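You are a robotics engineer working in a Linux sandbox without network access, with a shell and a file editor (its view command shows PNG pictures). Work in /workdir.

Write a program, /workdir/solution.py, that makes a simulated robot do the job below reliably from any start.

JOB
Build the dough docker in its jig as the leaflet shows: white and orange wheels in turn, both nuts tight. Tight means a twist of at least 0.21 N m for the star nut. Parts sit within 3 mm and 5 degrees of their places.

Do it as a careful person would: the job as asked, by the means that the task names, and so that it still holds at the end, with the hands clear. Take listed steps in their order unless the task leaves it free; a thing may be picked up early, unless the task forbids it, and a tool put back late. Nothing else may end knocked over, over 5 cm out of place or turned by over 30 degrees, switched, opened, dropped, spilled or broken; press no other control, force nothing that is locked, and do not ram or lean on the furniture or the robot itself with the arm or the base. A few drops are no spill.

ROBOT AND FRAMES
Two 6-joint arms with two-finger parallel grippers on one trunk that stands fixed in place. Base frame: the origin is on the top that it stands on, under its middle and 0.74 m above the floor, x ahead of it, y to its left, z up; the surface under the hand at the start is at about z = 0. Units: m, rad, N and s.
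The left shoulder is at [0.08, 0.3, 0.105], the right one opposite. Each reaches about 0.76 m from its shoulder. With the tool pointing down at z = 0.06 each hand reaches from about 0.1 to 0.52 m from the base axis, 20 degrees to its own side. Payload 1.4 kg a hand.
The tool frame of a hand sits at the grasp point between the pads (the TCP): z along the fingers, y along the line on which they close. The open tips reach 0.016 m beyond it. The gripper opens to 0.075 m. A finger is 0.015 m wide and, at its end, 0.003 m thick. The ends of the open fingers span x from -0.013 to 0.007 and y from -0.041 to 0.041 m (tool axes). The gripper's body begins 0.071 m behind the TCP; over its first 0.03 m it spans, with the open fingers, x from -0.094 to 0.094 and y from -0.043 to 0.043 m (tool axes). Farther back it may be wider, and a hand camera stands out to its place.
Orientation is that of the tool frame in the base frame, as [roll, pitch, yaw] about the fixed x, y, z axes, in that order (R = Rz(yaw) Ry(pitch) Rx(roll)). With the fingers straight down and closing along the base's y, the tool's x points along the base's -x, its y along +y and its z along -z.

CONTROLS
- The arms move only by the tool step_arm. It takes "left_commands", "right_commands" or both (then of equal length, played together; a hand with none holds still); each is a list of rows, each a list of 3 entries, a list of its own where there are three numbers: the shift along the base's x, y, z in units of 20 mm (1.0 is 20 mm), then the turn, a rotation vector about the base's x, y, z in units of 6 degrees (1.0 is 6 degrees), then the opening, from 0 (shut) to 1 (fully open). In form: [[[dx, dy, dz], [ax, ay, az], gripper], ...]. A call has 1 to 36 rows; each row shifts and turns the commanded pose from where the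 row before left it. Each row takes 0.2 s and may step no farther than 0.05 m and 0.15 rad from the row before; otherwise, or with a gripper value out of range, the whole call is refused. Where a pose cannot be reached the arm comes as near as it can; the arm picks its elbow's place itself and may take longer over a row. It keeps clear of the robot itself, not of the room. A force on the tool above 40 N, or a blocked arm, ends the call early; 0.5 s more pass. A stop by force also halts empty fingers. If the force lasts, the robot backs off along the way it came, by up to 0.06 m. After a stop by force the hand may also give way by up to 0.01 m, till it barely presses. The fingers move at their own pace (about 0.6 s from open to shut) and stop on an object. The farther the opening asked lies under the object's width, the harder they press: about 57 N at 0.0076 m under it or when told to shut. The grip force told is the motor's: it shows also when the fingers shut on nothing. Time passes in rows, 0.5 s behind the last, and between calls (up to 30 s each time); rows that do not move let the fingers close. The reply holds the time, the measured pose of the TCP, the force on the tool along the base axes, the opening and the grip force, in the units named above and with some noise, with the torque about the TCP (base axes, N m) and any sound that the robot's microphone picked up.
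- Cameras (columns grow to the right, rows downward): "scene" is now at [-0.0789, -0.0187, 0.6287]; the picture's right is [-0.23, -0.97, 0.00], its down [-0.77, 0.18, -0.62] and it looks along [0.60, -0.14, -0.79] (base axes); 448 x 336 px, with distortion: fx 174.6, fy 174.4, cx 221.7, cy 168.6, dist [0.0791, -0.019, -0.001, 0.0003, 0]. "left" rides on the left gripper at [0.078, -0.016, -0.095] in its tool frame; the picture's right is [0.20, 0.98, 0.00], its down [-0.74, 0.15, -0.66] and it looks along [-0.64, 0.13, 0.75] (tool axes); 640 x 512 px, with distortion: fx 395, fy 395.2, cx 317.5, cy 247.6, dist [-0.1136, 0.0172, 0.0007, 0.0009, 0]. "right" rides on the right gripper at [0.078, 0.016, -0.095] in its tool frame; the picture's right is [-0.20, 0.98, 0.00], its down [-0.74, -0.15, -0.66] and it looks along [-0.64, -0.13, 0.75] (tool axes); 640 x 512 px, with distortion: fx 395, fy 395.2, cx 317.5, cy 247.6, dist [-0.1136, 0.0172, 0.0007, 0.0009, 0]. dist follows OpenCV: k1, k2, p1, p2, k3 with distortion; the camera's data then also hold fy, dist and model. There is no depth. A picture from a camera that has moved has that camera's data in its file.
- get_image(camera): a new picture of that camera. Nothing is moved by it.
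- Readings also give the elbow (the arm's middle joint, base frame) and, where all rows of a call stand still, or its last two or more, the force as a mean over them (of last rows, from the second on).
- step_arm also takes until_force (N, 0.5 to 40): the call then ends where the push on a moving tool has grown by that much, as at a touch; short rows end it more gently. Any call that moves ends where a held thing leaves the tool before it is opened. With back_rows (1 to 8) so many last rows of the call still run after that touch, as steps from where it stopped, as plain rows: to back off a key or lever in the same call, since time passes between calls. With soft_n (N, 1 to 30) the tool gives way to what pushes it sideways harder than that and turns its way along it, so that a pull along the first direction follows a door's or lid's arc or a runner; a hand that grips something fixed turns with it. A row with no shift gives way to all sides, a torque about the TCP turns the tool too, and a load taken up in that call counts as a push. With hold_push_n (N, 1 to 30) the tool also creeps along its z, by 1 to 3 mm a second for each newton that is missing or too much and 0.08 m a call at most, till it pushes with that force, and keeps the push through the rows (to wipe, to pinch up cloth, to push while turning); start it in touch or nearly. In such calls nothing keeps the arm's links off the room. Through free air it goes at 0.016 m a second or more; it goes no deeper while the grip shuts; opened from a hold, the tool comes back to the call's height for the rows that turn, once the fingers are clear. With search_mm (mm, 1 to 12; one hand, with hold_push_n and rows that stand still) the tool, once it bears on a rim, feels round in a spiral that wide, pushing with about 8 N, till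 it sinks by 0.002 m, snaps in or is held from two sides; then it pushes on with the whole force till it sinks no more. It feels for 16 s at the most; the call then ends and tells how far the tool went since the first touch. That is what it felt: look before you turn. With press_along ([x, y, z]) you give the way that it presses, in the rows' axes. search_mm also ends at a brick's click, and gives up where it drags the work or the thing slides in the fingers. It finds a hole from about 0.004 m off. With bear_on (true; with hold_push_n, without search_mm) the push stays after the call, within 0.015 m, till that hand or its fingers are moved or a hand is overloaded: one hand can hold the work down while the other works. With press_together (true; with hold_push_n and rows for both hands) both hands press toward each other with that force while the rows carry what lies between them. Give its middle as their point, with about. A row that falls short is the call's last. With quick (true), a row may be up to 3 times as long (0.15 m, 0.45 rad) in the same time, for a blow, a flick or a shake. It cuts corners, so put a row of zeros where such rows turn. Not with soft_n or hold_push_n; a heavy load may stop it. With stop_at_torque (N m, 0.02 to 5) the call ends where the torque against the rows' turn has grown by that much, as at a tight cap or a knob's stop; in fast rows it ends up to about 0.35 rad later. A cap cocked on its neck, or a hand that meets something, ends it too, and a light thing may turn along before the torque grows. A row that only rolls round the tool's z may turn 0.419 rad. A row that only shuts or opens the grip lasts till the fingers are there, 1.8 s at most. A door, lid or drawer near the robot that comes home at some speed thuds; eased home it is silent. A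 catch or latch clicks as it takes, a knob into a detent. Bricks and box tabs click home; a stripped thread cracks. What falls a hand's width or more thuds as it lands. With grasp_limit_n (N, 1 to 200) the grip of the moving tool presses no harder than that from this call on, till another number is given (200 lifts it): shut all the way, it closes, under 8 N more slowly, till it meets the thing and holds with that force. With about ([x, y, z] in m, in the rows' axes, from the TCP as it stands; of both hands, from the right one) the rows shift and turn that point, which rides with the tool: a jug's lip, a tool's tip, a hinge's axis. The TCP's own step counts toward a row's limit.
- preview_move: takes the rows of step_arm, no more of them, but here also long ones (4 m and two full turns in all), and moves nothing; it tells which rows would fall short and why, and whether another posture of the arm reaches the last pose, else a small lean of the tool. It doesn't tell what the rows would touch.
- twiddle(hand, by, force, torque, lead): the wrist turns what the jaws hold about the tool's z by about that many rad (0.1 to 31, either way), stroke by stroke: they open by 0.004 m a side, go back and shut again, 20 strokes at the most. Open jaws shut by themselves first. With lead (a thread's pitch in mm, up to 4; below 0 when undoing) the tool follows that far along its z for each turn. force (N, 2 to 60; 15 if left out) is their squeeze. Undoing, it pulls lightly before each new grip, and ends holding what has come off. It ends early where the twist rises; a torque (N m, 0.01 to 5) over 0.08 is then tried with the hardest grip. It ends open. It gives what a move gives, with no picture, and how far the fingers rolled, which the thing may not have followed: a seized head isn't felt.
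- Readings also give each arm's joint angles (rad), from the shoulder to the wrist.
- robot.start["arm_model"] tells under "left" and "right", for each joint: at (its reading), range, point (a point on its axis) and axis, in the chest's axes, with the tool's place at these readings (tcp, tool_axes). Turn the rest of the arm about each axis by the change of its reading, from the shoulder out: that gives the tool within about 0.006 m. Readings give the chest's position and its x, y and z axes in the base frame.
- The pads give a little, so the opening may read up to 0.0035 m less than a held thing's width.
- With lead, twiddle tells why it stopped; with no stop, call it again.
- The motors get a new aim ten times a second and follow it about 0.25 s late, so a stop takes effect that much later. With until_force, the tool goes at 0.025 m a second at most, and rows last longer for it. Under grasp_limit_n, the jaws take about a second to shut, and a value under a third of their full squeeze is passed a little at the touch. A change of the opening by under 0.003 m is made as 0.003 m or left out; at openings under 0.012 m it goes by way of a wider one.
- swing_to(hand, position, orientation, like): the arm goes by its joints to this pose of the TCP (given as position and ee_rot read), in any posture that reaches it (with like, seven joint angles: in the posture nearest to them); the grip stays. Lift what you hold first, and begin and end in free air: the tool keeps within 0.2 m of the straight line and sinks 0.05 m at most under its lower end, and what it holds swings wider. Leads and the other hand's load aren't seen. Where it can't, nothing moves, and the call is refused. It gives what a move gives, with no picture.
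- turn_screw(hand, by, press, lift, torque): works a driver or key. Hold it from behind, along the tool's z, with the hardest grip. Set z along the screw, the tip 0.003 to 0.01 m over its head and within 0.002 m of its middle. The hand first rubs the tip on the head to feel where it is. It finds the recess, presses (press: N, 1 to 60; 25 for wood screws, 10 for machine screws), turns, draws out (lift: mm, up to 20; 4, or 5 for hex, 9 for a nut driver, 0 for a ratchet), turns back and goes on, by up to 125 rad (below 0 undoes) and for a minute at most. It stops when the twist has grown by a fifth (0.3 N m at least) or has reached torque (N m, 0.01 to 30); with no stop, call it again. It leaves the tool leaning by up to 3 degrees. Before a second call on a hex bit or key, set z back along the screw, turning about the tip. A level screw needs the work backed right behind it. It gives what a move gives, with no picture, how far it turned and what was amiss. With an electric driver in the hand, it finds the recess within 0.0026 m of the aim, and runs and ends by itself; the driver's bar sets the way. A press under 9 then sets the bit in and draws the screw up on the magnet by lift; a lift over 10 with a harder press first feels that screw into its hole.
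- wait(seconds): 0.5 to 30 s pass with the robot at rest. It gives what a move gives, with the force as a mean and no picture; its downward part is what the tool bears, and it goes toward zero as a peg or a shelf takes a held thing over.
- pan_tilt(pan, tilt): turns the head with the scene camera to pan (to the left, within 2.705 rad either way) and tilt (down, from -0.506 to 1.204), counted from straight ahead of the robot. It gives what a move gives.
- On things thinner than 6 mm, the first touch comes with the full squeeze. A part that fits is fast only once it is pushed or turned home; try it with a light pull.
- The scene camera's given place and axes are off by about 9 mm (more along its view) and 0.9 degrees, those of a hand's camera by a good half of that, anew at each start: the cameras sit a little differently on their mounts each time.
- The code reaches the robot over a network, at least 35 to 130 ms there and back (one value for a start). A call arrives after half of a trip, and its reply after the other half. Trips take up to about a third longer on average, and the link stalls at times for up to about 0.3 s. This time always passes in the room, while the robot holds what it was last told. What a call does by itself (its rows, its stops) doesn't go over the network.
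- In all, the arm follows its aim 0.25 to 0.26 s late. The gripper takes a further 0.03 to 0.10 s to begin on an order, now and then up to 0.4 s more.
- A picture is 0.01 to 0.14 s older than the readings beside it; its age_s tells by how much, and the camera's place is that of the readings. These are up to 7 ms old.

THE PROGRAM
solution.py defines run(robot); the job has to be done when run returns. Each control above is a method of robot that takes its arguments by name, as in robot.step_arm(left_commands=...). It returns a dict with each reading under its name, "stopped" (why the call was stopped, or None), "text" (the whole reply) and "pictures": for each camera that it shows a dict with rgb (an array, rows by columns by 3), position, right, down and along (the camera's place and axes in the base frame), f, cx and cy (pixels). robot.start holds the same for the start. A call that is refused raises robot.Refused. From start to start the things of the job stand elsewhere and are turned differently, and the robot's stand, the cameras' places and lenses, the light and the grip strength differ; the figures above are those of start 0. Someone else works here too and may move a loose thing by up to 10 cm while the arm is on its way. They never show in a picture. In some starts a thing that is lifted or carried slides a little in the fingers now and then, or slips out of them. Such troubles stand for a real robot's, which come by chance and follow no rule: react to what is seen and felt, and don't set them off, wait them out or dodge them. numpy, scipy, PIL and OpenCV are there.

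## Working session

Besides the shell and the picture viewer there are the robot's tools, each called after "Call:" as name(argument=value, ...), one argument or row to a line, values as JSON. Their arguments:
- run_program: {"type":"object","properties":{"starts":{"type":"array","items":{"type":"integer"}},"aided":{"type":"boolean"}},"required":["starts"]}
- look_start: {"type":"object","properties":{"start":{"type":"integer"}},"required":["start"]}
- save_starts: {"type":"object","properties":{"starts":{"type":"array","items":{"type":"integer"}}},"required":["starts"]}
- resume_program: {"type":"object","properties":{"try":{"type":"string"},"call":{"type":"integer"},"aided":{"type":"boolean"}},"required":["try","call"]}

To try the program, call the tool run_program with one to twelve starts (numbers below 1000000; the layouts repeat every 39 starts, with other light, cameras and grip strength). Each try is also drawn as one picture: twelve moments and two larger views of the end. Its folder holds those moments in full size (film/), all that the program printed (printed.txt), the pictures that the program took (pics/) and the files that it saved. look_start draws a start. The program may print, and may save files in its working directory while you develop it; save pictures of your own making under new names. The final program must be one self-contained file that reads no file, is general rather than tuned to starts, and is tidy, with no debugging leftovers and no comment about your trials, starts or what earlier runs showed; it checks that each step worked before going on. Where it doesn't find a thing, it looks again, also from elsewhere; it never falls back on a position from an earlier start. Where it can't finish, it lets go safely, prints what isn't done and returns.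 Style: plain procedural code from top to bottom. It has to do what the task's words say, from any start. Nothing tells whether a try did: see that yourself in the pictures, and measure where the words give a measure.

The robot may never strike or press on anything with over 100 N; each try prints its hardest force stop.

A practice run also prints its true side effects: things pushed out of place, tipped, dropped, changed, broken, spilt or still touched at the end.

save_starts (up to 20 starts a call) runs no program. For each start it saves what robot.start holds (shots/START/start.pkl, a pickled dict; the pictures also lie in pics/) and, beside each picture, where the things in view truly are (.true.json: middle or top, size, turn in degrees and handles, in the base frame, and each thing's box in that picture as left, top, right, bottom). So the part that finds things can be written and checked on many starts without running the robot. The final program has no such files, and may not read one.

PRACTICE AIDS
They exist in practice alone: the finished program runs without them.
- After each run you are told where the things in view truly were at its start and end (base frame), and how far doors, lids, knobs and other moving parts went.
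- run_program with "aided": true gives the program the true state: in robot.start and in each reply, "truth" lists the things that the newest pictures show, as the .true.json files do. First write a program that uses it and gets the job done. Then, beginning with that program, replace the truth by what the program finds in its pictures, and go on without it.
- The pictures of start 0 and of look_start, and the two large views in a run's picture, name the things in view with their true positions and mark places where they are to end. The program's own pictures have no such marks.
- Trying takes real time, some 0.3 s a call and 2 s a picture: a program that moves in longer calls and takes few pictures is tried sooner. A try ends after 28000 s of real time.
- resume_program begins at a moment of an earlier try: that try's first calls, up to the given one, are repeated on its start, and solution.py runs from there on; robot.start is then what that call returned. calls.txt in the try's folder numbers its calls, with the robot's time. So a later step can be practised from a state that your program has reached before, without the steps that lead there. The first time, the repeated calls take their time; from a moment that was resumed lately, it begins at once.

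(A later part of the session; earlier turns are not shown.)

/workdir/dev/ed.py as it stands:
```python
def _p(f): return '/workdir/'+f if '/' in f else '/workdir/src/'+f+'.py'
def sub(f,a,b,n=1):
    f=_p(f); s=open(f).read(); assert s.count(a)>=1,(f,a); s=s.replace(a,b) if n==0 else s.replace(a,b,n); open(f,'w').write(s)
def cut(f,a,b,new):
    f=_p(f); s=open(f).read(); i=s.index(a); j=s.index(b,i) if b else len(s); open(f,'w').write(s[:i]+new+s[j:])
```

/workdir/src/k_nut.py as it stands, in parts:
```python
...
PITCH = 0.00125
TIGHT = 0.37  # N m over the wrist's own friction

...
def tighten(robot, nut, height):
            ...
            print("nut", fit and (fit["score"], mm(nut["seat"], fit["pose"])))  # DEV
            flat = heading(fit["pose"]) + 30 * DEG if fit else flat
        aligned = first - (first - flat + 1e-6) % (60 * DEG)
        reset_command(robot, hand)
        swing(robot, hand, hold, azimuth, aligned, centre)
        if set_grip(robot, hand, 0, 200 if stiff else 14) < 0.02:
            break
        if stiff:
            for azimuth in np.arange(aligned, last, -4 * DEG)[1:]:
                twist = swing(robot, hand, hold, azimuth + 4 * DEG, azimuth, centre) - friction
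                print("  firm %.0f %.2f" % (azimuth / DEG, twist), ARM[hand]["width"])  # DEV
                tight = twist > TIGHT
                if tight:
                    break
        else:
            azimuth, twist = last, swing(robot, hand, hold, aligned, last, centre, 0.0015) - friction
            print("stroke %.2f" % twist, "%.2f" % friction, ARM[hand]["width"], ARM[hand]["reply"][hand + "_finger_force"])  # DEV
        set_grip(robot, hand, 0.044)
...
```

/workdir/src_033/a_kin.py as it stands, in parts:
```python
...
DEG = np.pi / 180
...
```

```bash
cd /workdir && cat src/l_run.py && cat dev/h.py && cat dev/x_all.py
```

```text
# ---------------------------------------------------------------- the job

AWKWARD = 15  # a flat part that costs more than this to take is first moved aside


def put_back(robot):
    """Sets down what the hands hold: a bolt on a free spot, all else where it came from. True if they are empty then."""
    for hand in filter(holding, HANDS):
        thing = ARM[hand]["held"]
        where = choose_spot(hand, thing, inverse(thing["in hand"])) if thing["kind"] == "bolt" else thing["pose"]
        if where is not None:
            put_down(robot, hand, where)
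    return not any(map(holding, HANDS))


def tidy_up(robot):
    """Stands fallen bolts up, and sets flat parts that lie on other things on the table. False if that goes wrong."""
    for thing in [thing for thing in WORLD["things"] if thing["kind"] != "handle" and not {"seat", "slot"} & set(thing)]:
        for _ in range(3):
            if (fallen(thing) or thing["pose"][2, 3] > 0.004) and not move_aside(robot, thing):
                return False
    return True


def clear_way(robot):
    """Moves aside the parts that would be hard to take once the docker stands in the jig."""
    for kind, colour in KINDS:
        for thing in loose(kind, colour):
            if put_back(robot) and cost_beside_stack(thing) > AWKWARD:
                move_aside(robot, thing)
    put_back(robot)


def confirm(robot, hand, thing, seat, height):
    """Whether a part rests at a height over its seat. If it is not seen there, nor on the table, it looks once more."""
    thing["seat"] = seat
    if inspect(robot, hand, 4, thing, raised(seat, height)):
        return True
    del thing["seat"]
    if not look_around(robot, 0.0):
        WORLD["things"] = [other for other in WORLD["things"] if other is not thing] + [thing]
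        thing["seat"] = seat
        if inspect(robot, hand, 8, thing, raised(seat, height)):
            return True
        del thing["seat"]
    return False


def fasten(robot, hand, nut, height):
    """Tightens a nut, trying again while it is seen on its bolt. One that has come off counts as loose."""
    for _ in range(3):
        if tighten(robot, nut, height):
            return True
        height = NUT_CATCHES / 2
        if not confirm(robot, hand, nut, nut["seat"], height):
            break
    return False


def add_part(robot, step, attempt):
    """Takes a part, puts it in its seat and looks whether it is there."""
    kind, colour, seat = *step[:2], seat_of(step)
    for may_move in (True, False):
        options = [(*choose_grip(thing, seat, attempt), thing) for thing in loose(kind, colour)]
        cost, hand, hold, thing = min(options, key=lambda option: option[0], default=(np.inf, None, None, None))
        if not may_move or cost < 2 * AWKWARD or thing is None or "slot" in thing:
            break
        if not move_aside(robot, thing) and not put_back(robot):
            return False
    print("STEP", kind, colour, attempt, "cost %.1f" % cost, hand, hand and (azimuth_of(hold) // DEG, np.arcsin(np.linalg.norm(hold[:2, 2])) // DEG))  # DEV
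    if not np.isfinite(cost):
        return False
    if take(robot, hand, thing, hold) or kind in LONG:
        for _ in range(3 if kind in LONG else 1):
            if holding(hand) and mount_part(robot, hand, seat):
                return confirm(robot, hand, thing, seat, NUT_CATCHES * (kind == "nut"))
    return False


def part_in(step):
    """The part that sits where a step puts one, if there is one."""
    return next((thing for thing in seated(step[0]) if np.allclose(thing["seat"], seat_of(step))), None)


def do_step(robot, step):
    """Does one step of the leaflet. After a mishap it finds all things anew and tries again."""
    hand = min(WORLD["hands"], key=lambda hand: gap(pose(BASE[hand]), WORLD["jig"]))
    for attempt in range(9):
        checkpoint(STEPS.index(step))  # DEV
        height = NUT_CATCHES * (part_in(step) is None)
        ready = tidy_up(robot) or attempt % 3 == 2 and put_back(robot)
        added = ready and (part_in(step) or add_part(robot, step, attempt))
        if added and (step[0] != "nut" or fasten(robot, hand, part_in(step), height)):
            return True
        if not put_back(robot):
            return False
        look_around(robot, 0.06 * (attempt % 3 - 1))
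        if len(seated("bolt")) == 2:
            inspect(robot, hand, 5)
    return False


def build(robot, steps):
    """Does steps in their order and strikes them off the list."""
    while steps and do_step(robot, steps[0]):
        steps.pop(0)


def withdraw(robot):
    """Sets down what a hand still holds, as low as it gets, and takes the hands clear."""
    put_back(robot)
    for hand in WORLD["hands"]:
        if holding(hand):
            path = straight_line(hand, raised(tool_pose(hand), -tool_pose(hand)[2, 3]), 0.004)
            path = path[np.cumprod(joint_margin(hand, path) > 0) > 0]
            room = rooms(hand, np.vstack([joints(hand), path]), ARM[hand]["width"], load=load_of(hand), floor=0).min(0)
            follow(robot, hand, np.vstack([joints(hand), path[np.cumprod(room[1:] > 0) > 0]]))
            let_go(robot, hand, ARM[hand]["held"], held_pose(hand), LOW_THINGS)
        park(robot, hand)


def run(robot):
    # The first nut is twisted once more at the end, as the second one may have eased it.
    steps = STEPS + STEPS[-2:-1]
    try:
        if survey(robot):
            vs_truth(); show_cal()  # DEV
            clear_way(robot)
            build(robot, steps)
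        else:
            print("The jig was not found.")
    except robot.Refused as refusal:
        print("The robot refused a move:", refusal)
    try:
        withdraw(robot)
    except robot.Refused as refusal:
        print("The robot refused to take its hands clear:", refusal)
    if steps:
        print("Not done:", ", ".join(f"{colour or 'long'} {kind}" for kind, colour, _, _ in steps))
    else:
        print("The docker is built and both nuts are tight.")
    say("left", len(steps))  # DEV

# ======== dev harness
import pickle,time,traceback,builtins,sys,os
np.set_printoptions(precision=2,suppress=True,linewidth=200)
DEV={'calls':0,'truth':{},'pics':[],'t':0.,'out':open('log.txt','w'),'stops':0}
def print(*a,**k): builtins.print('[%d %.0fs]'%(DEV['calls'],DEV['t']),*a,file=DEV['out'],flush=True,**k)
say=builtins.print
class Proxy:
    def __init__(s,r): s.r=r; s.start=r.start; s.Refused=r.Refused
    def __getattr__(s,n):
        def call(**k):
            DEV['calls']+=1
            r=getattr(s.r,n)(**k)
            DEV['t']=r.get('time_s',DEV['t']); DEV['last']=r
            if r.get('truth'): DEV['truth']=r['truth']
            for line in r['text'].split('\n'):
                if any(w in line.lower() for w in('sound','heard','thud','click','slip','left the','crack','leant','lean ','struck','rammed')): print('!!',line[:200])
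            if r.get('stopped'): print('!! stopped',r['stopped'])
            return r
        return call
_make_view=make_view
def make_view(hand,picture):
    v=_make_view(hand,picture); v['fits']=[]
    d=dict(call=DEV['calls'],hand=hand,slack=v['slack'],width=v['width'],truth=DEV['truth'],errors=ERRORS[hand].copy(),tag=DEV.get('tag',''))
    os.makedirs('p',exist_ok=True); pickle.dump(dict(d,pic=dict(picture)),open('p/%04d.pkl'%DEV['calls'],'wb')); DEV['pics'].append(dict(d,fits=v['fits'])); return v
_refine=refine
def refine(view,model,*a,**k):
    f=_refine(view,model,*a,**k)
    if f and 'fits' in view: view['fits'].append([np.float32(x) for x in f['debug'][:4]]); del view['fits'][:-12]
    return f
def light(v): return {k:x for k,x in v.items() if k not in('colours','rgb','fits')}
def checkpoint(extra=None):
    arm={h:{k:(x if k!='reply' else {a:b for a,b in x.items() if a!='pictures'}) for k,x in dict(a,errors=ERRORS[h]).items()} for h,a in ARM.items()}
    pickle.dump((arm,dict(WORLD,**{'first views':[]}),[light(v) for v in VIEWS],DEV['calls'],extra),open('ck_%d.pkl'%DEV['calls'],'wb')); print('checkpoint')
def restore(path):
    arm,w,vs,DEV['calls'],extra=pickle.load(open(path,'rb'))
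    for h in HANDS: ARM[h].clear(); ARM[h].update(arm[h]); ARM[h].setdefault('tones',[ARM[h].get('table')]*5); e=ARM[h].pop('errors'); ERRORS[h][:]=0; ERRORS[h][:len(e)]=e
    WORLD.update(w); IN_RACK[:]=[t for t in w['things'] if t['kind'] in LONG]; VIEWS[:]=vs; return extra
def dump():
    for p in DEV['pics']:
        s=1.5; im=cv2.resize(np.asarray(pickle.load(open('p/%04d.pkl'%p['call'],'rb'))['pic']['rgb']),None,fx=s,fy=s,interpolation=cv2.INTER_CUBIC)
        for f in p.pop('fits')[-12:]:
            if f is None: continue
            for u,n,d,c in zip(*f):
                x,y=((u+0.5)*s-0.5).round().astype(int)
                if 0<=x<im.shape[1] and 0<=y<im.shape[0]: im[y,x]=(0,255,0) if abs(d)<0.7 and c>0.4 else (255,0,0) if c>0.4 else (255,255,0)
        im=np.ascontiguousarray(im[::-1,::-1,::-1]); cv2.putText(im,'%d %s %s'%(p['call'],p['hand'][0],p['tag']),(5,im.shape[0]-8),0,0.8,(255,255,255),2)
        cv2.imwrite('v_%04d.jpg'%p['call'],im,[1,93,cv2.IMWRITE_JPEG_SAMPLING_FACTOR,cv2.IMWRITE_JPEG_SAMPLING_FACTOR_444])
def mm(t,o): return difference(t,o)*np.r_[[1000]*3,[1/DEG]*3]
def show_cal():
    sd=np.sqrt(np.diag(np.linalg.inv(WORLD['normal'])))
    for i,h in enumerate(HANDS):
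        e=ERRORS[h]; s=sd[30*i:30*i+30].reshape(5,6); print(h,'off',e[0]/DEG,s[0]/DEG,'flex',e[1]/DEG,'bl',e[2]/DEG,'mount',e[3,:3]*1000,s[3,:3]*1000,e[3,3:]/DEG,'foot',e[4,:3]*1000,e[4,3:5]/DEG)
    print('jig',WORLD['jig'][:2,3]*1000,heading(WORLD['jig'])/DEG,np.array([s['surprise'] for v in VIEWS for s in v['sightings'] if s['of jig']]).round())
def vs_truth():
    T={}
    for p in DEV['pics']:
        for t in p['truth'] or []: T[tuple(t['centre'])]=t
    if not T: return
    C=np.array(list(T))
    for k in WORLD['things']:
        c=apply(k['pose'],SHAPES[k['kind']]['middle']); i=np.linalg.norm(C-c,axis=1).argmin(); print('   ',k['kind'],k['colour'],C[i]*1000,(c-C[i])*1000)
job=run
def main(robot): job(robot)
def run(robot):
    t=time.time()
    try: main(Proxy(robot))
    except Exception: e=traceback.format_exc(); print(e); say(e[-600:])
    checkpoint(); dump(); say('calls',DEV['calls'],'sim %.0f real %.0f cpu %.0f'%(DEV['t'],time.time()-t,time.process_time()),'MB',__import__('resource').getrusage(0).ru_maxrss//1024)
LAGS=[]
_play=play
def play(robot,hand,commands):
    m0=ARM[hand]['motors'].copy(); ok=_play(robot,hand,commands)
    if ok: LAGS.append((DEV['calls'],hand,m0,np.array(commands),backward(hand,read_pose(ARM[hand]['reply'],hand),as_read=True),np.r_[ARM[hand]['reply'][hand+'_contact_force'],ARM[hand]['reply'][hand+'_moment']]))
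    return ok
_dump=dump
def dump(): _dump(); pickle.dump(LAGS,open('lags.pkl','wb'))
def truth(name): return [(np.array(t['centre'])*1000,t['yaw'],t['tilt']) for t in DEV['truth'] or [] if name in t['name']]
def things(kind): return [t for t in WORLD['things'] if t['kind']==kind]
def feel(h): r=ARM[h]['reply']; return np.r_[r[h+'_contact_force'],r[h+'_moment']]
def aim_error(robot,h,bolt,hole):
    if not robot.start.get('truth') and not DEV['truth']: return ''
    look(robot,h); p=held_pose(h); k=ARM[h]['held']['kind']; c=apply(p,SHAPES[k]['middle'])
    T=[t for t in DEV['truth'] or [] if k in t['name']]; B=[t for t in DEV['truth'] or [] if 'long bolt' in t['name']]
    if not T or not B: return 'no truth'
    t=min(T,key=lambda t:np.linalg.norm(t['centre']-c)); off=(c-apply(p,hole))[:2]
    B=min(B,key=lambda t:np.linalg.norm(t['centre'][:2]-bolt['seat'][:2,3]))
    e=(np.array(t['centre'][:2])-off-B['centre'][:2])@turn(Z,azimuth_of(tool_pose(h)))[:2,:2]
    return 'true %.1f %.1f z %.1f lean %d'%(*e*1000,(t['centre'][2]-c[2])*1000,B['tilt'])
_travel=travel
def travel(robot,hand,goal):
    ok=_travel(robot,hand,goal)
    if not ok: print('NO ROUTE',hand,joints(hand),goal,traceback.extract_stack()[-2].name)
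    return ok
_look_around=look_around
def look_around(robot,shift):
    print('look around'); checkpoint(); r=_look_around(robot,shift); print('  found',len(WORLD['things'])); return r
```

```bash
cd /workdir && cp -r src src_034b && python3 - <<'E'
exec(open('/workdir/dev/ed.py').read())
sub('src/k_nut.py','TIGHT = 0.37','TIGHT = 0.42',1)
sub('src/k_nut.py','np.arange(aligned, last, -4 * DEG)[1:]','np.arange(aligned, last, -3 * DEG)[1:]',1)
sub('src/k_nut.py','azimuth + 4 * DEG, azimuth','azimuth + 3 * DEG, azimuth',1)
E
grep -n "TIGHT\|3 \* DEG" src/k_nut.py; dev/mk.sh x_all; ls; ls runs 2>/dev/null | tail -3
```

```text
7:TIGHT = 0.42  # N m over the wrist's own friction
59:            for azimuth in np.arange(aligned, last, -3 * DEG)[1:]:
60:                twist = swing(robot, hand, hold, azimuth + 3 * DEG, azimuth, centre) - friction
62:                tight = twist > TIGHT
2341 solution.py
__pycache__
dev
m.jpg
m.png
pics
runs
shots
solution.py
src
src_023
src_026
src_028
src_029
src_033
src_034b
start0
t56a.txt
t56b.txt
t96.png
034_start142
034_start151
old7
```

Call:
run_program(
  starts=[138,151,128,156,160,163,170,174,180,183,187,193],
  aided=true,
)

```text
start 138: the program ran to its end; ended at 2492 s after 1245 calls; force stops 0; side effects: none; picture: runs/035_start138/film.png
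truly, at the start (base frame, m): long bolt middle [0.363, -0.226, 0.083], turned -90.0 degrees; side arm middle [0.472, -0.093, 0.004], turned -23.0 degrees; long bolt middle [0.408, -0.226, 0.083], turned -90.0 degrees; side arm middle [0.186, -0.146, 0.004], turned 38.0 degrees; pin wheel middle [0.261, 0.144, 0.011], turned 169.0 degrees; pin wheel middle [0.158, -0.056, 0.011], turned -169.0 degrees; pin wheel middle [0.356, 0.298, 0.011], turned -37.0 degrees; pin wheel middle [0.333, -0.11, 0.011], turned -101.0 degrees; pin wheel middle [0.362, 0.202, 0.011], turned -30.0 degrees; docker handle middle [0.52, -0.226, 0.078], turned -90.0 degrees; star nut middle [0.22, -0.258, 0.008], turned -126.0 degrees; bolt rack middle [0.423, -0.226, 0.035], turned -90.0 degrees; hopper middle [0.39, -0.415, 0.023], turned -90.0 degrees; burr housing middle [0.27, -0.4, 0.019], turned -90.0 degrees; bridge middle [0.48, -0.485, 0.005], turned -90.0 degrees; thumb nut middle [0.38, -0.52, 0.007], turned -90.0 degrees
truly, at the end (base frame, m): long bolt middle [0.315, 0.03, 0.085], turned -94.0 degrees; side arm middle [0.343, 0.03, 0.141], turned 0.0 degrees; long bolt middle [0.37, 0.03, 0.085], turned -93.0 degrees; side arm middle [0.342, 0.029, 0.022], turned -180.0 degrees; pin wheel middle [0.315, 0.03, 0.125], turned -145.0 degrees; pin wheel middle [0.315, 0.03, 0.059], turned -110.0 degrees; pin wheel middle [0.315, 0.03, 0.081], turned -110.0 degrees; pin wheel middle [0.315, 0.03, 0.103], turned -73.0 degrees; pin wheel middle [0.315, 0.03, 0.037], turned 4.0 degrees; docker handle middle [0.427, 0.03, 0.082], turned -90.0 degrees; star nut middle [0.314, 0.03, 0.153], turned -46.0 degrees; star nut middle [0.37, 0.03, 0.154], turned -159.0 degrees; burr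 housing middle [0.27, -0.4, 0.019], turned -90.0 degrees; flour bin middle [0.276, -0.505, 0.023], turned -90.0 degrees; hopper middle [0.39, -0.415, 0.023], turned -90.0 degrees; thumb nut middle [0.38, -0.52, 0.007], turned -90.0 degrees
left 0
calls 1245 sim 2492 real 3479 cpu 150 MB 658

start 151: the program ran to its end; ended at 2299 s after 1108 calls; force stops 0; side effects: none; picture: runs/035_start151/film.png
truly, at the start (base frame, m): long bolt middle [0.291, -0.216, 0.083], turned -89.0 degrees; side arm middle [0.327, -0.081, 0.004], turned -92.0 degrees; long bolt middle [0.336, -0.215, 0.083], turned -89.0 degrees; side arm middle [0.154, -0.152, 0.004], turned 134.0 degrees; pin wheel middle [0.192, 0.016, 0.011], turned 139.0 degrees; pin wheel middle [0.207, 0.117, 0.011], turned 101.0 degrees; pin wheel middle [0.439, 0.147, 0.011], turned -144.0 degrees; pin wheel middle [0.461, -0.061, 0.011], turned 61.0 degrees; docker handle middle [0.448, -0.212, 0.078], turned -91.0 degrees; star nut middle [0.183, 0.21, 0.008], turned 162.0 degrees; star nut middle [0.223, -0.063, 0.008], turned -142.0 degrees; bolt rack middle [0.351, -0.213, 0.035], turned -89.0 degrees; hopper middle [0.39, -0.415, 0.023], turned -90.0 degrees; burr housing middle [0.27, -0.4, 0.019], turned -90.0 degrees; bridge middle [0.48, -0.485, 0.005], turned -90.0 degrees; thumb nut middle [0.38, -0.52, 0.007], turned -90.0 degrees
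truly, at the end (base frame, m): long bolt middle [0.315, 0.03, 0.085], turned -93.0 degrees; side arm middle [0.342, 0.03, 0.022], turned -179.0 degrees; long bolt middle [0.37, 0.03, 0.085], turned -93.0 degrees; side arm middle [0.343, 0.03, 0.141], turned -180.0 degrees; pin wheel middle [0.315, 0.03, 0.037], turned -143.0 degrees; pin wheel middle [0.315, 0.03, 0.103], turned 74.0 degrees; pin wheel middle [0.315, 0.03, 0.081], turned -179.0 degrees; pin wheel middle [0.315, 0.03, 0.059], turned -179.0 degrees; pin wheel middle [0.315, 0.03, 0.125], turned 73.0 degrees; docker handle middle [0.427, 0.03, 0.082], turned -89.0 degrees; star nut middle [0.314, 0.03, 0.153], turned 136.0 degrees; star nut middle [0.37, 0.03, 0.154], turned 143.0 degrees; burr housing middle [0.27, -0.4, 0.019], turned -90.0 degrees; flour bin middle [0.276, -0.505, 0.023], turned -90.0 degrees; hopper middle [0.39, -0.415, 0.023], turned -90.0 degrees; thumb nut middle [0.38, -0.52, 0.007], turned -90.0 degrees
left 0
calls 1108 sim 2299 real 3282 cpu 147 MB 860

start 128: the program ran to its end; ended at 2225 s after 1019 calls; force stops 0; side effects: none; picture: runs/035_start128/film.png
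truly, at the start (base frame, m): long bolt middle [0.25, -0.198, 0.083], turned -88.0 degrees; side arm middle [0.175, -0.073, 0.004], turned 99.0 degrees; long bolt middle [0.295, -0.196, 0.083], turned -88.0 degrees; side arm middle [0.278, -0.29, 0.004], turned -20.0 degrees; pin wheel middle [0.262, 0.143, 0.011], turned -176.0 degrees; pin wheel middle [0.336, 0.294, 0.011], turned 7.0 degrees; pin wheel middle [0.217, 0.047, 0.011], turned 117.0 degrees; pin wheel middle [0.428, 0.171, 0.011], turned -65.0 degrees; docker handle middle [0.407, -0.192, 0.078], turned -88.0 degrees; star nut middle [0.251, -0.051, 0.008], turned 73.0 degrees; star nut middle [0.374, -0.114, 0.008], turned -140.0 degrees; hopper middle [0.39, -0.415, 0.023], turned -90.0 degrees; bolt rack middle [0.31, -0.196, 0.035], turned -88.0 degrees; burr housing middle [0.27, -0.4, 0.019], turned -90.0 degrees; bridge middle [0.48, -0.485, 0.005], turned -90.0 degrees; thumb nut middle [0.38, -0.52, 0.007], turned -90.0 degrees
truly, at the end (base frame, m): long bolt middle [0.315, 0.03, 0.085], turned -93.0 degrees; side arm middle [0.342, 0.03, 0.022], turned -179.0 degrees; long bolt middle [0.37, 0.03, 0.085], turned -93.0 degrees; side arm middle [0.343, 0.03, 0.141], turned 0.0 degrees; pin wheel middle [0.315, 0.03, 0.125], turned -73.0 degrees; pin wheel middle [0.315, 0.03, 0.059], turned 114.0 degrees; pin wheel middle [0.315, 0.03, 0.081], turned -109.0 degrees; pin wheel middle [0.315, 0.03, 0.103], turned 71.0 degrees; pin wheel middle [0.315, 0.03, 0.037], turned -72.0 degrees; docker handle middle [0.427, 0.031, 0.082], turned -90.0 degrees; star nut middle [0.37, 0.03, 0.154], turned -48.0 degrees; star nut middle [0.314, 0.03, 0.153], turned -106.0 degrees; burr housing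 middle [0.27, -0.4, 0.019], turned -90.0 degrees; flour bin middle [0.276, -0.505, 0.023], turned -90.0 degrees; hopper middle [0.39, -0.415, 0.023], turned -90.0 degrees; thumb nut middle [0.38, -0.52, 0.007], turned -90.0 degrees
left 0
calls 1019 sim 2225 real 3006 cpu 151 MB 864

start 156: the program ran to its end; ended at 2189 s after 1021 calls; force stops 0; side effects: none; picture: runs/035_start156/film.png
truly, at the start (base frame, m): long bolt middle [0.287, -0.371, 0.083], turned -80.0 degrees; side arm middle [0.336, -0.178, 0.004], turned -81.0 degrees; long bolt middle [0.331, -0.363, 0.083], turned -80.0 degrees; side arm middle [0.277, -0.198, 0.004], turned 106.0 degrees; pin wheel middle [0.202, 0.065, 0.011], turned 21.0 degrees; pin wheel middle [0.307, 0.049, 0.011], turned 106.0 degrees; pin wheel middle [0.401, 0.057, 0.011], turned -79.0 degrees; pin wheel middle [0.421, 0.217, 0.011], turned -129.0 degrees; pin wheel middle [0.312, 0.189, 0.011], turned 168.0 degrees; docker handle middle [0.441, -0.342, 0.078], turned -80.0 degrees; star nut middle [0.204, -0.242, 0.008], turned -34.0 degrees; star nut middle [0.497, -0.263, 0.008], turned 146.0 degrees; bolt rack middle [0.346, -0.36, 0.035], turned -80.0 degrees; dough docker leaflet middle [0.588, 0.04, 0.133], turned -91.0 degrees; hopper middle [0.39, -0.515, 0.023], turned -90.0 degrees; burr housing middle [0.27, -0.5, 0.019], turned -90.0 degrees
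truly, at the end (base frame, m): long bolt middle [0.314, -0.07, 0.085], turned -3.0 degrees; side arm middle [0.342, -0.069, 0.141], turned -179.0 degrees; long bolt middle [0.37, -0.07, 0.085], turned -3.0 degrees; side arm middle [0.343, -0.07, 0.022], turned 0.0 degrees; pin wheel middle [0.315, -0.07, 0.059], turned 43.0 degrees; pin wheel middle [0.315, -0.07, 0.081], turned -72.0 degrees; pin wheel middle [0.315, -0.07, 0.103], turned 145.0 degrees; pin wheel middle [0.314, -0.07, 0.125], turned 148.0 degrees; docker handle middle [0.426, -0.069, 0.082], turned -90.0 degrees; star nut middle [0.314, -0.069, 0.153], turned 73.0 degrees; star nut middle [0.37, -0.07, 0.154], turned 80.0 degrees; burr housing middle [0.27, -0.5, 0.019], turned -90.0 degrees; bolt rack middle [0.346, -0.36, 0.035], turned -80.0 degrees; hopper middle [0.39, -0.515, 0.023], turned -90.0 degrees; flour bin middle [0.276, -0.605, 0.023], turned -90.0 degrees; thumb nut middle [0.38, -0.62, 0.007], turned -90.0 degrees
left 0
calls 1021 sim 2189 real 2819 cpu 168 MB 885

start 160: the program ran to its end; ended at 1969 s after 930 calls; force stops 0; side effects: none; picture: runs/035_start160/film.png
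truly, at the start (base frame, m): long bolt middle [0.18, 0.097, 0.083], turned -86.0 degrees; side arm middle [0.428, 0.169, 0.004], turned -24.0 degrees; long bolt middle [0.225, 0.1, 0.083], turned -86.0 degrees; side arm middle [0.49, 0.041, 0.004], turned -132.0 degrees; pin wheel middle [0.165, 0.357, 0.011], turned -32.0 degrees; pin wheel middle [0.273, 0.561, 0.011], turned -39.0 degrees; pin wheel middle [0.522, 0.599, 0.011], turned -121.0 degrees; pin wheel middle [0.398, 0.499, 0.011], turned -153.0 degrees; docker handle middle [0.337, 0.107, 0.078], turned -87.0 degrees; star nut middle [0.443, 0.238, 0.008], turned -35.0 degrees; star nut middle [0.261, 0.457, 0.008], turned 175.0 degrees; thumb nut middle [0.38, -0.22, 0.007], turned -90.0 degrees; bridge middle [0.48, -0.185, 0.005], turned -90.0 degrees; hopper middle [0.39, -0.115, 0.023], turned -90.0 degrees; grain mill leaflet middle [0.634, -0.35, 0.133], turned -90.0 degrees; burr housing middle [0.27, -0.1, 0.019], turned -90.0 degrees
truly, at the end (base frame, m): long bolt middle [0.37, 0.33, 0.085], turned -3.0 degrees; side arm middle [0.343, 0.33, 0.022], turned 0.0 degrees; long bolt middle [0.314, 0.33, 0.085], turned -93.0 degrees; side arm middle [0.342, 0.33, 0.141], turned -179.0 degrees; pin wheel middle [0.314, 0.33, 0.125], turned -143.0 degrees; pin wheel middle [0.315, 0.33, 0.059], turned -113.0 degrees; pin wheel middle [0.315, 0.33, 0.037], turned -146.0 degrees; pin wheel middle [0.315, 0.33, 0.103], turned 179.0 degrees; pin wheel middle [0.315, 0.33, 0.081], turned -110.0 degrees; docker handle middle [0.426, 0.331, 0.082], turned -90.0 degrees; star nut middle [0.314, 0.33, 0.153], turned 30.0 degrees; star nut middle [0.37, 0.33, 0.154], turned -56.0 degrees; ring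 burr middle [0.318, -0.56, 0.012], turned -90.0 degrees; spindle middle [0.415, -0.622, 0.081], turned -90.0 degrees; spindle holder middle [0.415, -0.622, 0.015], turned -90.0 degrees; bolt rack middle [0.24, 0.101, 0.035], turned -87.0 degrees
left 0
calls 930 sim 1968 real 2528 cpu 147 MB 938

start 163: the program ran to its end; ended at 2120 s after 1126 calls; force stops 0; side effects: none; picture: runs/035_start163/film.png
truly, at the start (base frame, m): long bolt middle [0.146, 0.155, 0.083], turned -117.0 degrees; side arm middle [0.358, 0.205, 0.004], turned -114.0 degrees; long bolt middle [0.186, 0.135, 0.083], turned -117.0 degrees; side arm middle [0.459, 0.173, 0.004], turned 141.0 degrees; pin wheel middle [0.395, 0.613, 0.011], turned -82.0 degrees; pin wheel middle [0.165, 0.4, 0.011], turned 51.0 degrees; pin wheel middle [0.231, 0.308, 0.011], turned -163.0 degrees; pin wheel middle [0.285, 0.478, 0.011], turned 63.0 degrees; pin wheel middle [0.453, 0.517, 0.011], turned -39.0 degrees; docker handle middle [0.286, 0.083, 0.078], turned -117.0 degrees; star nut middle [0.249, 0.237, 0.008], turned -69.0 degrees; star nut middle [0.485, -0.017, 0.008], turned -9.0 degrees; thumb nut middle [0.38, -0.22, 0.007], turned -90.0 degrees; bridge middle [0.48, -0.185, 0.005], turned -90.0 degrees; hopper middle [0.39, -0.115, 0.023], turned -90.0 degrees; grain mill leaflet middle [0.634, -0.35, 0.133], turned -90.0 degrees
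truly, at the end (base frame, m): long bolt middle [0.315, 0.33, 0.085], turned -93.0 degrees; side arm middle [0.343, 0.33, 0.141], turned -179.0 degrees; long bolt middle [0.37, 0.33, 0.085], turned -93.0 degrees; side arm middle [0.342, 0.331, 0.022], turned -180.0 degrees; pin wheel middle [0.315, 0.33, 0.081], turned -143.0 degrees; pin wheel middle [0.315, 0.33, 0.103], turned -70.0 degrees; pin wheel middle [0.315, 0.33, 0.125], turned -107.0 degrees; pin wheel middle [0.315, 0.33, 0.059], turned -1.0 degrees; pin wheel middle [0.315, 0.33, 0.037], turned -71.0 degrees; docker handle middle [0.426, 0.331, 0.082], turned -90.0 degrees; star nut middle [0.37, 0.33, 0.154], turned -39.0 degrees; star nut middle [0.314, 0.33, 0.153], turned -5.0 degrees; ring burr middle [0.318, -0.56, 0.012], turned -90.0 degrees; spindle middle [0.415, -0.622, 0.081], turned -90.0 degrees; flour bin middle [0.276, -0.205, 0.023], turned -90.0 degrees; thumb nut middle [0.38, -0.22, 0.007], turned -90.0 degrees
left 0
calls 1126 sim 2120 real 3129 cpu 132 MB 866

start 170: the program ran to its end; ended at 1844 s after 858 calls; force stops 0; side effects: none; picture: runs/035_start170/film.png
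truly, at the start (base frame, m): long bolt middle [0.186, 0.063, 0.083], turned -80.0 degrees; side arm middle [0.193, 0.42, 0.004], turned 119.0 degrees; long bolt middle [0.23, 0.07, 0.083], turned -80.0 degrees; side arm middle [0.277, 0.174, 0.004], turned 148.0 degrees; pin wheel middle [0.373, 0.231, 0.011], turned -167.0 degrees; pin wheel middle [0.206, 0.543, 0.011], turned 173.0 degrees; pin wheel middle [0.442, 0.58, 0.011], turned -17.0 degrees; pin wheel middle [0.297, 0.538, 0.011], turned 108.0 degrees; pin wheel middle [0.457, 0.481, 0.011], turned -69.0 degrees; docker handle middle [0.341, 0.09, 0.078], turned -80.0 degrees; star nut middle [0.302, 0.436, 0.008], turned -126.0 degrees; star nut middle [0.376, 0.453, 0.008], turned 32.0 degrees; thumb nut middle [0.38, -0.22, 0.007], turned -90.0 degrees; flour bin middle [0.276, -0.205, 0.023], turned -90.0 degrees; bridge middle [0.48, -0.185, 0.005], turned -90.0 degrees; hopper middle [0.39, -0.115, 0.023], turned -90.0 degrees
truly, at the end (base frame, m): long bolt middle [0.37, 0.33, 0.085], turned -3.0 degrees; side arm middle [0.343, 0.33, 0.022], turned -1.0 degrees; long bolt middle [0.314, 0.33, 0.085], turned -93.0 degrees; side arm middle [0.342, 0.33, 0.141], turned -178.0 degrees; pin wheel middle [0.314, 0.33, 0.125], turned 178.0 degrees; pin wheel middle [0.315, 0.33, 0.103], turned 108.0 degrees; pin wheel middle [0.315, 0.33, 0.081], turned -36.0 degrees; pin wheel middle [0.315, 0.33, 0.059], turned 68.0 degrees; pin wheel middle [0.315, 0.33, 0.037], turned -71.0 degrees; docker handle middle [0.426, 0.33, 0.082], turned -90.0 degrees; star nut middle [0.314, 0.33, 0.153], turned -36.0 degrees; star nut middle [0.37, 0.33, 0.154], turned -113.0 degrees; ring burr middle [0.318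, -0.56, 0.012], turned -90.0 degrees; flour bin middle [0.276, -0.205, 0.023], turned -90.0 degrees; spindle middle [0.415, -0.622, 0.081], turned -90.0 degrees; thumb nut middle [0.38, -0.22, 0.007], turned -90.0 degrees
left 0
calls 858 sim 1844 real 2453 cpu 136 MB 942

start 174: the program ran to its end; ended at 2220 s after 1078 calls; force stops 0; side effects: none; picture: runs/035_start174/film.png
truly, at the start (base frame, m): long bolt middle [0.165, -0.106, 0.083], turned -95.0 degrees; side arm middle [0.516, -0.265, 0.004], turned -114.0 degrees; long bolt middle [0.21, -0.109, 0.083], turned -95.0 degrees; side arm middle [0.446, -0.053, 0.004], turned -166.0 degrees; pin wheel middle [0.24, 0.086, 0.011], turned 127.0 degrees; pin wheel middle [0.17, 0.297, 0.011], turned -168.0 degrees; pin wheel middle [0.389, 0.232, 0.011], turned 150.0 degrees; pin wheel middle [0.476, 0.176, 0.011], turned -5.0 degrees; pin wheel middle [0.295, 0.227, 0.011], turned 39.0 degrees; docker handle middle [0.322, -0.118, 0.078], turned -95.0 degrees; star nut middle [0.147, 0.055, 0.008], turned 126.0 degrees; hopper middle [0.39, -0.415, 0.023], turned -90.0 degrees; burr housing middle [0.27, -0.4, 0.019], turned -90.0 degrees; bridge middle [0.48, -0.485, 0.005], turned -90.0 degrees; thumb nut middle [0.38, -0.52, 0.007], turned -90.0 degrees; flour bin middle [0.276, -0.505, 0.023], turned -90.0 degrees
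truly, at the end (base frame, m): long bolt middle [0.37, 0.03, 0.085], turned -93.0 degrees; side arm middle [0.343, 0.03, 0.141], turned -180.0 degrees; long bolt middle [0.315, 0.03, 0.085], turned -93.0 degrees; side arm middle [0.342, 0.029, 0.022], turned -179.0 degrees; pin wheel middle [0.314, 0.03, 0.125], turned 109.0 degrees; pin wheel middle [0.315, 0.03, 0.059], turned 145.0 degrees; pin wheel middle [0.315, 0.03, 0.037], turned 109.0 degrees; pin wheel middle [0.314, 0.03, 0.103], turned -36.0 degrees; pin wheel middle [0.315, 0.03, 0.081], turned -35.0 degrees; docker handle middle [0.427, 0.03, 0.082], turned -89.0 degrees; star nut middle [0.314, 0.03, 0.153], turned -92.0 degrees; star nut middle [0.37, 0.03, 0.154], turned 55.0 degrees; burr housing middle [0.27, -0.4, 0.019], turned -90.0 degrees; flour bin middle [0.276, -0.505, 0.023], turned -90.0 degrees; hopper middle [0.39, -0.415, 0.023], turned -90.0 degrees; thumb nut middle [0.38, -0.52, 0.007], turned -90.0 degrees
left 0
calls 1078 sim 2220 real 3223 cpu 156 MB 1248

start 180: the program ran to its end; ended at 5059 s after 2248 calls; force stops 0; side effects: none; picture: runs/035_start180/film.png
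truly, at the start (base frame, m): long bolt middle [0.274, -0.164, 0.083], turned -85.0 degrees; side arm middle [0.329, -0.306, 0.004], turned 24.0 degrees; long bolt middle [0.319, -0.16, 0.083], turned -85.0 degrees; side arm middle [0.475, -0.125, 0.004], turned 48.0 degrees; pin wheel middle [0.24, 0.128, 0.011], turned 80.0 degrees; pin wheel middle [0.078, 0.102, 0.011], turned 5.0 degrees; pin wheel middle [0.38, 0.267, 0.011], turned 29.0 degrees; pin wheel middle [0.428, 0.138, 0.011], turned -60.0 degrees; pin wheel middle [0.164, 0.132, 0.011], turned -89.0 degrees; docker handle middle [0.431, -0.152, 0.078], turned -86.0 degrees; star nut middle [0.066, -0.137, 0.008], turned -84.0 degrees; star nut middle [0.202, -0.014, 0.008], turned 25.0 degrees; hopper middle [0.39, -0.415, 0.023], turned -90.0 degrees; bolt rack middle [0.334, -0.159, 0.035], turned -85.0 degrees; burr housing middle [0.27, -0.4, 0.019], turned -90.0 degrees; bridge middle [0.48, -0.485, 0.005], turned -90.0 degrees
truly, at the end (base frame, m): long bolt middle [0.315, 0.03, 0.085], turned -93.0 degrees; side arm middle [0.342, 0.03, 0.022], turned 1.0 degrees; long bolt middle [0.37, 0.03, 0.085], turned -91.0 degrees; side arm middle [0.343, 0.029, 0.141], turned 0.0 degrees; pin wheel middle [0.315, 0.03, 0.081], turned 36.0 degrees; pin wheel middle [0.315, 0.031, 0.103], turned -109.0 degrees; pin wheel middle [0.315, 0.03, 0.037], turned -72.0 degrees; pin wheel middle [0.315, 0.03, 0.059], turned -143.0 degrees; pin wheel middle [0.315, 0.03, 0.125], turned -1.0 degrees; docker handle middle [0.426, 0.029, 0.082], turned -90.0 degrees; star nut middle [0.314, 0.03, 0.153], turned 133.0 degrees; star nut middle [0.37, 0.03, 0.154], turned -32.0 degrees; burr housing middle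 [0.27, -0.4, 0.019], turned -90.0 degrees; flour bin middle [0.276, -0.505, 0.023], turned -90.0 degrees; hopper middle [0.39, -0.415, 0.023], turned -90.0 degrees; thumb nut middle [0.38, -0.52, 0.007], turned -90.0 degrees
left 0
calls 2248 sim 5059 real 9292 cpu 194 MB 890

start 183: the program ran to its end; ended at 2355 s after 1146 calls; force stops 0; side effects: none; picture: runs/035_start183/film.png
truly, at the start (base frame, m): side arm middle [0.152, -0.034, 0.004], turned 111.0 degrees; long bolt middle [0.334, -0.219, 0.083], turned -93.0 degrees; side arm middle [0.196, 0.186, 0.004], turned 102.0 degrees; pin wheel middle [0.24, -0.093, 0.011], turned -152.0 degrees; pin wheel middle [0.224, 0.335, 0.011], turned -108.0 degrees; pin wheel middle [0.282, 0.243, 0.011], turned 79.0 degrees; pin wheel middle [0.459, 0.122, 0.011], turned 25.0 degrees; pin wheel middle [0.374, 0.218, 0.011], turned 172.0 degrees; docker handle middle [0.446, -0.226, 0.078], turned -93.0 degrees; star nut middle [0.214, 0.007, 0.008], turned -177.0 degrees; bolt rack middle [0.349, -0.22, 0.035], turned -93.0 degrees; hopper middle [0.39, -0.415, 0.023], turned -90.0 degrees; burr housing middle [0.27, -0.4, 0.019], turned -90.0 degrees; bridge middle [0.48, -0.485, 0.005], turned -90.0 degrees; thumb nut middle [0.38, -0.52, 0.007], turned -90.0 degrees; flour bin middle [0.276, -0.505, 0.023], turned -90.0 degrees
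truly, at the end (base frame, m): long bolt middle [0.314, 0.03, 0.085], turned -93.0 degrees; side arm middle [0.342, 0.03, 0.022], turned -179.0 degrees; long bolt middle [0.37, 0.03, 0.085], turned -93.0 degrees; side arm middle [0.342, 0.03, 0.141], turned 1.0 degrees; pin wheel middle [0.315, 0.03, 0.037], turned -46.0 degrees; pin wheel middle [0.315, 0.03, 0.059], turned 144.0 degrees; pin wheel middle [0.315, 0.03, 0.125], turned 109.0 degrees; pin wheel middle [0.315, 0.03, 0.103], turned 37.0 degrees; pin wheel middle [0.315, 0.03, 0.081], turned 108.0 degrees; docker handle middle [0.426, 0.03, 0.082], turned -90.0 degrees; star nut middle [0.314, 0.03, 0.153], turned -109.0 degrees; star nut middle [0.37, 0.03, 0.154], turned 139.0 degrees; burr housing middle [0.27, -0.4, 0.019], turned -90.0 degrees; flour bin middle [0.276, -0.505, 0.023], turned -90.0 degrees; hopper middle [0.39, -0.415, 0.023], turned -90.0 degrees; thumb nut middle [0.38, -0.52, 0.007], turned -90.0 degrees
left 0
calls 1146 sim 2355 real 3323 cpu 164 MB 807

start 187: the program ran to its end; ended at 2169 s after 1028 calls; force stops 0; side effects: none; picture: runs/035_start187/film.png
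truly, at the start (base frame, m): long bolt middle [0.206, -0.163, 0.083], turned -105.0 degrees; side arm middle [0.37, -0.284, 0.004], turned 167.0 degrees; long bolt middle [0.249, -0.175, 0.083], turned -105.0 degrees; side arm middle [0.468, -0.082, 0.004], turned -101.0 degrees; pin wheel middle [0.263, 0.18, 0.011], turned 65.0 degrees; pin wheel middle [0.2, 0.093, 0.011], turned -89.0 degrees; pin wheel middle [0.477, 0.292, 0.011], turned -52.0 degrees; pin wheel middle [0.177, 0.013, 0.011], turned -3.0 degrees; pin wheel middle [0.289, 0.302, 0.011], turned 71.0 degrees; docker handle middle [0.358, -0.203, 0.078], turned -105.0 degrees; star nut middle [0.331, -0.088, 0.008], turned -97.0 degrees; star nut middle [0.347, 0.219, 0.008], turned -88.0 degrees; hopper middle [0.39, -0.415, 0.023], turned -90.0 degrees; bolt rack middle [0.264, -0.178, 0.035], turned -105.0 degrees; bridge middle [0.48, -0.485, 0.005], turned -90.0 degrees; thumb nut middle [0.38, -0.52, 0.007], turned -90.0 degrees
truly, at the end (base frame, m): long bolt middle [0.37, 0.03, 0.085], turned -93.0 degrees; side arm middle [0.342, 0.03, 0.022], turned -179.0 degrees; long bolt middle [0.315, 0.03, 0.085], turned -94.0 degrees; side arm middle [0.343, 0.03, 0.141], turned -179.0 degrees; pin wheel middle [0.315, 0.03, 0.081], turned -36.0 degrees; pin wheel middle [0.315, 0.03, 0.103], turned -144.0 degrees; pin wheel middle [0.315, 0.03, 0.037], turned -107.0 degrees; pin wheel middle [0.315, 0.03, 0.059], turned 1.0 degrees; pin wheel middle [0.315, 0.03, 0.125], turned -37.0 degrees; docker handle middle [0.426, 0.031, 0.082], turned -90.0 degrees; star nut middle [0.314, 0.03, 0.153], turned -36.0 degrees; star nut middle [0.37, 0.03, 0.154], turned 125.0 degrees; burr housing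 middle [0.27, -0.4, 0.019], turned -90.0 degrees; flour bin middle [0.276, -0.505, 0.023], turned -90.0 degrees; hopper middle [0.39, -0.415, 0.023], turned -90.0 degrees; thumb nut middle [0.38, -0.52, 0.007], turned -90.0 degrees
left 0
calls 1028 sim 2169 real 2963 cpu 148 MB 889

start 193: the program ran to its end; ended at 1977 s after 896 calls; force stops 0; side effects: none; picture: runs/035_start193/film.png
truly, at the start (base frame, m): long bolt middle [0.331, 0.204, 0.083], turned -115.0 degrees; side arm middle [0.434, 0.606, 0.004], turned 103.0 degrees; long bolt middle [0.372, 0.185, 0.083], turned -115.0 degrees; side arm middle [0.196, 0.14, 0.004], turned -104.0 degrees; pin wheel middle [0.136, 0.562, 0.011], turned -73.0 degrees; pin wheel middle [0.199, 0.691, 0.011], turned 156.0 degrees; pin wheel middle [0.292, 0.597, 0.011], turned 97.0 degrees; pin wheel middle [0.378, 0.515, 0.011], turned -174.0 degrees; pin wheel middle [0.207, 0.465, 0.011], turned 49.0 degrees; docker handle middle [0.474, 0.138, 0.078], turned -115.0 degrees; star nut middle [0.46, 0.518, 0.008], turned -77.0 degrees; star nut middle [0.153, 0.336, 0.008], turned -168.0 degrees; thumb nut middle [0.38, -0.12, 0.007], turned -90.0 degrees; ring burr middle [0.318, -0.46, 0.012], turned -90.0 degrees; grain mill leaflet middle [0.634, -0.25, 0.133], turned -90.0 degrees; spindle middle [0.415, -0.522, 0.081], turned -90.0 degrees
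truly, at the end (base frame, m): long bolt middle [0.315, 0.43, 0.085], turned -93.0 degrees; side arm middle [0.343, 0.43, 0.141], turned 1.0 degrees; long bolt middle [0.37, 0.43, 0.085], turned -93.0 degrees; side arm middle [0.343, 0.43, 0.022], turned 1.0 degrees; pin wheel middle [0.315, 0.43, 0.081], turned -143.0 degrees; pin wheel middle [0.315, 0.43, 0.059], turned 102.0 degrees; pin wheel middle [0.315, 0.43, 0.037], turned 71.0 degrees; pin wheel middle [0.315, 0.43, 0.103], turned -109.0 degrees; pin wheel middle [0.315, 0.43, 0.125], turned -3.0 degrees; docker handle middle [0.426, 0.431, 0.082], turned -90.0 degrees; star nut middle [0.314, 0.43, 0.153], turned 11.0 degrees; star nut middle [0.37, 0.43, 0.154], turned 21.0 degrees; spindle middle [0.415, -0.522, 0.081], turned -90.0 degrees; spindle holder middle [0.415, -0.522, 0.015], turned -90.0 degrees; sieve frame middle [0.33, -0.685, 0.02], turned -90.0 degrees; bolt rack middle [0.385, 0.179, 0.035], turned -115.0 degrees
left 0
calls 896 sim 1977 real 2674 cpu 140 MB 878
```

```bash
cd /workdir && for d in runs/035_*; do echo "== $d: $(grep -c STEP $d/log.txt) steps, $(grep -c 'look around' $d/log.txt) look-arounds, $(grep -c 'NO ROUTE' $d/log.txt) noroute"; grep '!!' $d/log.txt | cut -c1-170 | head -5; done; cat dev/lg.sh; cat dev/rl.sh
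```

```text
== runs/035_start128: 12 steps, 0 look-arounds, 0 noroute
[789 1744s] !! stopped in row 16 (left hand): the held thing left the tool; the commanded pose is now the measured one
[789 1744s] !! stopped stopped in row 16 (left hand): the held thing left the tool; the commanded pose is now the measured one
== runs/035_start138: 12 steps, 0 look-arounds, 0 noroute
== runs/035_start151: 12 steps, 0 look-arounds, 0 noroute
== runs/035_start156: 13 steps, 1 look-arounds, 0 noroute
== runs/035_start160: 13 steps, 1 look-arounds, 0 noroute
== runs/035_start163: 12 steps, 0 look-arounds, 0 noroute
== runs/035_start170: 12 steps, 0 look-arounds, 0 noroute
== runs/035_start174: 12 steps, 0 look-arounds, 0 noroute
== runs/035_start180: 13 steps, 2 look-arounds, 0 noroute
[1212 2596s] !! stopped in row 18 (left hand): the held thing left the tool; the commanded pose is now the measured one
[1212 2596s] !! stopped stopped in row 18 (left hand): the held thing left the tool; the commanded pose is now the measured one
[1223 2623s] !! stopped in row 16 (left hand): the held thing left the tool; the commanded pose is now the measured one
[1223 2623s] !! stopped stopped in row 16 (left hand): the held thing left the tool; the commanded pose is now the measured one
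[1229 2638s] !! stopped in row 18 (left hand): the held thing left the tool; the commanded pose is now the measured one
== runs/035_start183: 12 steps, 0 look-arounds, 0 noroute
== runs/035_start187: 12 steps, 0 look-arounds, 0 noroute
== runs/035_start193: 12 steps, 0 look-arounds, 0 noroute
#!/bin/bash
# lg.sh run [from to]: compact log
cd /workdir; awk -v a=${2:-0} -v b=${3:-99999} '{n=substr($1,2)+0; if(n>=a&&n<=b)print}' runs/$1/log.txt | grep -v -e '\]     ' -e ' off \[' -e checkpoint -e '\] lean' | sed -e 's/np.float..(//g; s/array(//g; s/  */ /g; s/\[ /[/g; s/ \]/]/g; s/\([0-9]\.[0-9][0-9]\)[0-9]*/\1/g; s/ [0-9]*s\]/]/' | cut -c1-${W:-150}
#!/bin/bash
# rl.sh run: recovery-level log
cd /workdir; W=${W:-130} dev/lg.sh $1 $2 $3 | grep -E '^\[' | grep -v -E '\] (pushed|touch|over|pocket|corner|ring|tip |tips|pecked|entered|down|refused swing|!! stopped stopped|found|wide|jig|inspect)' 
```

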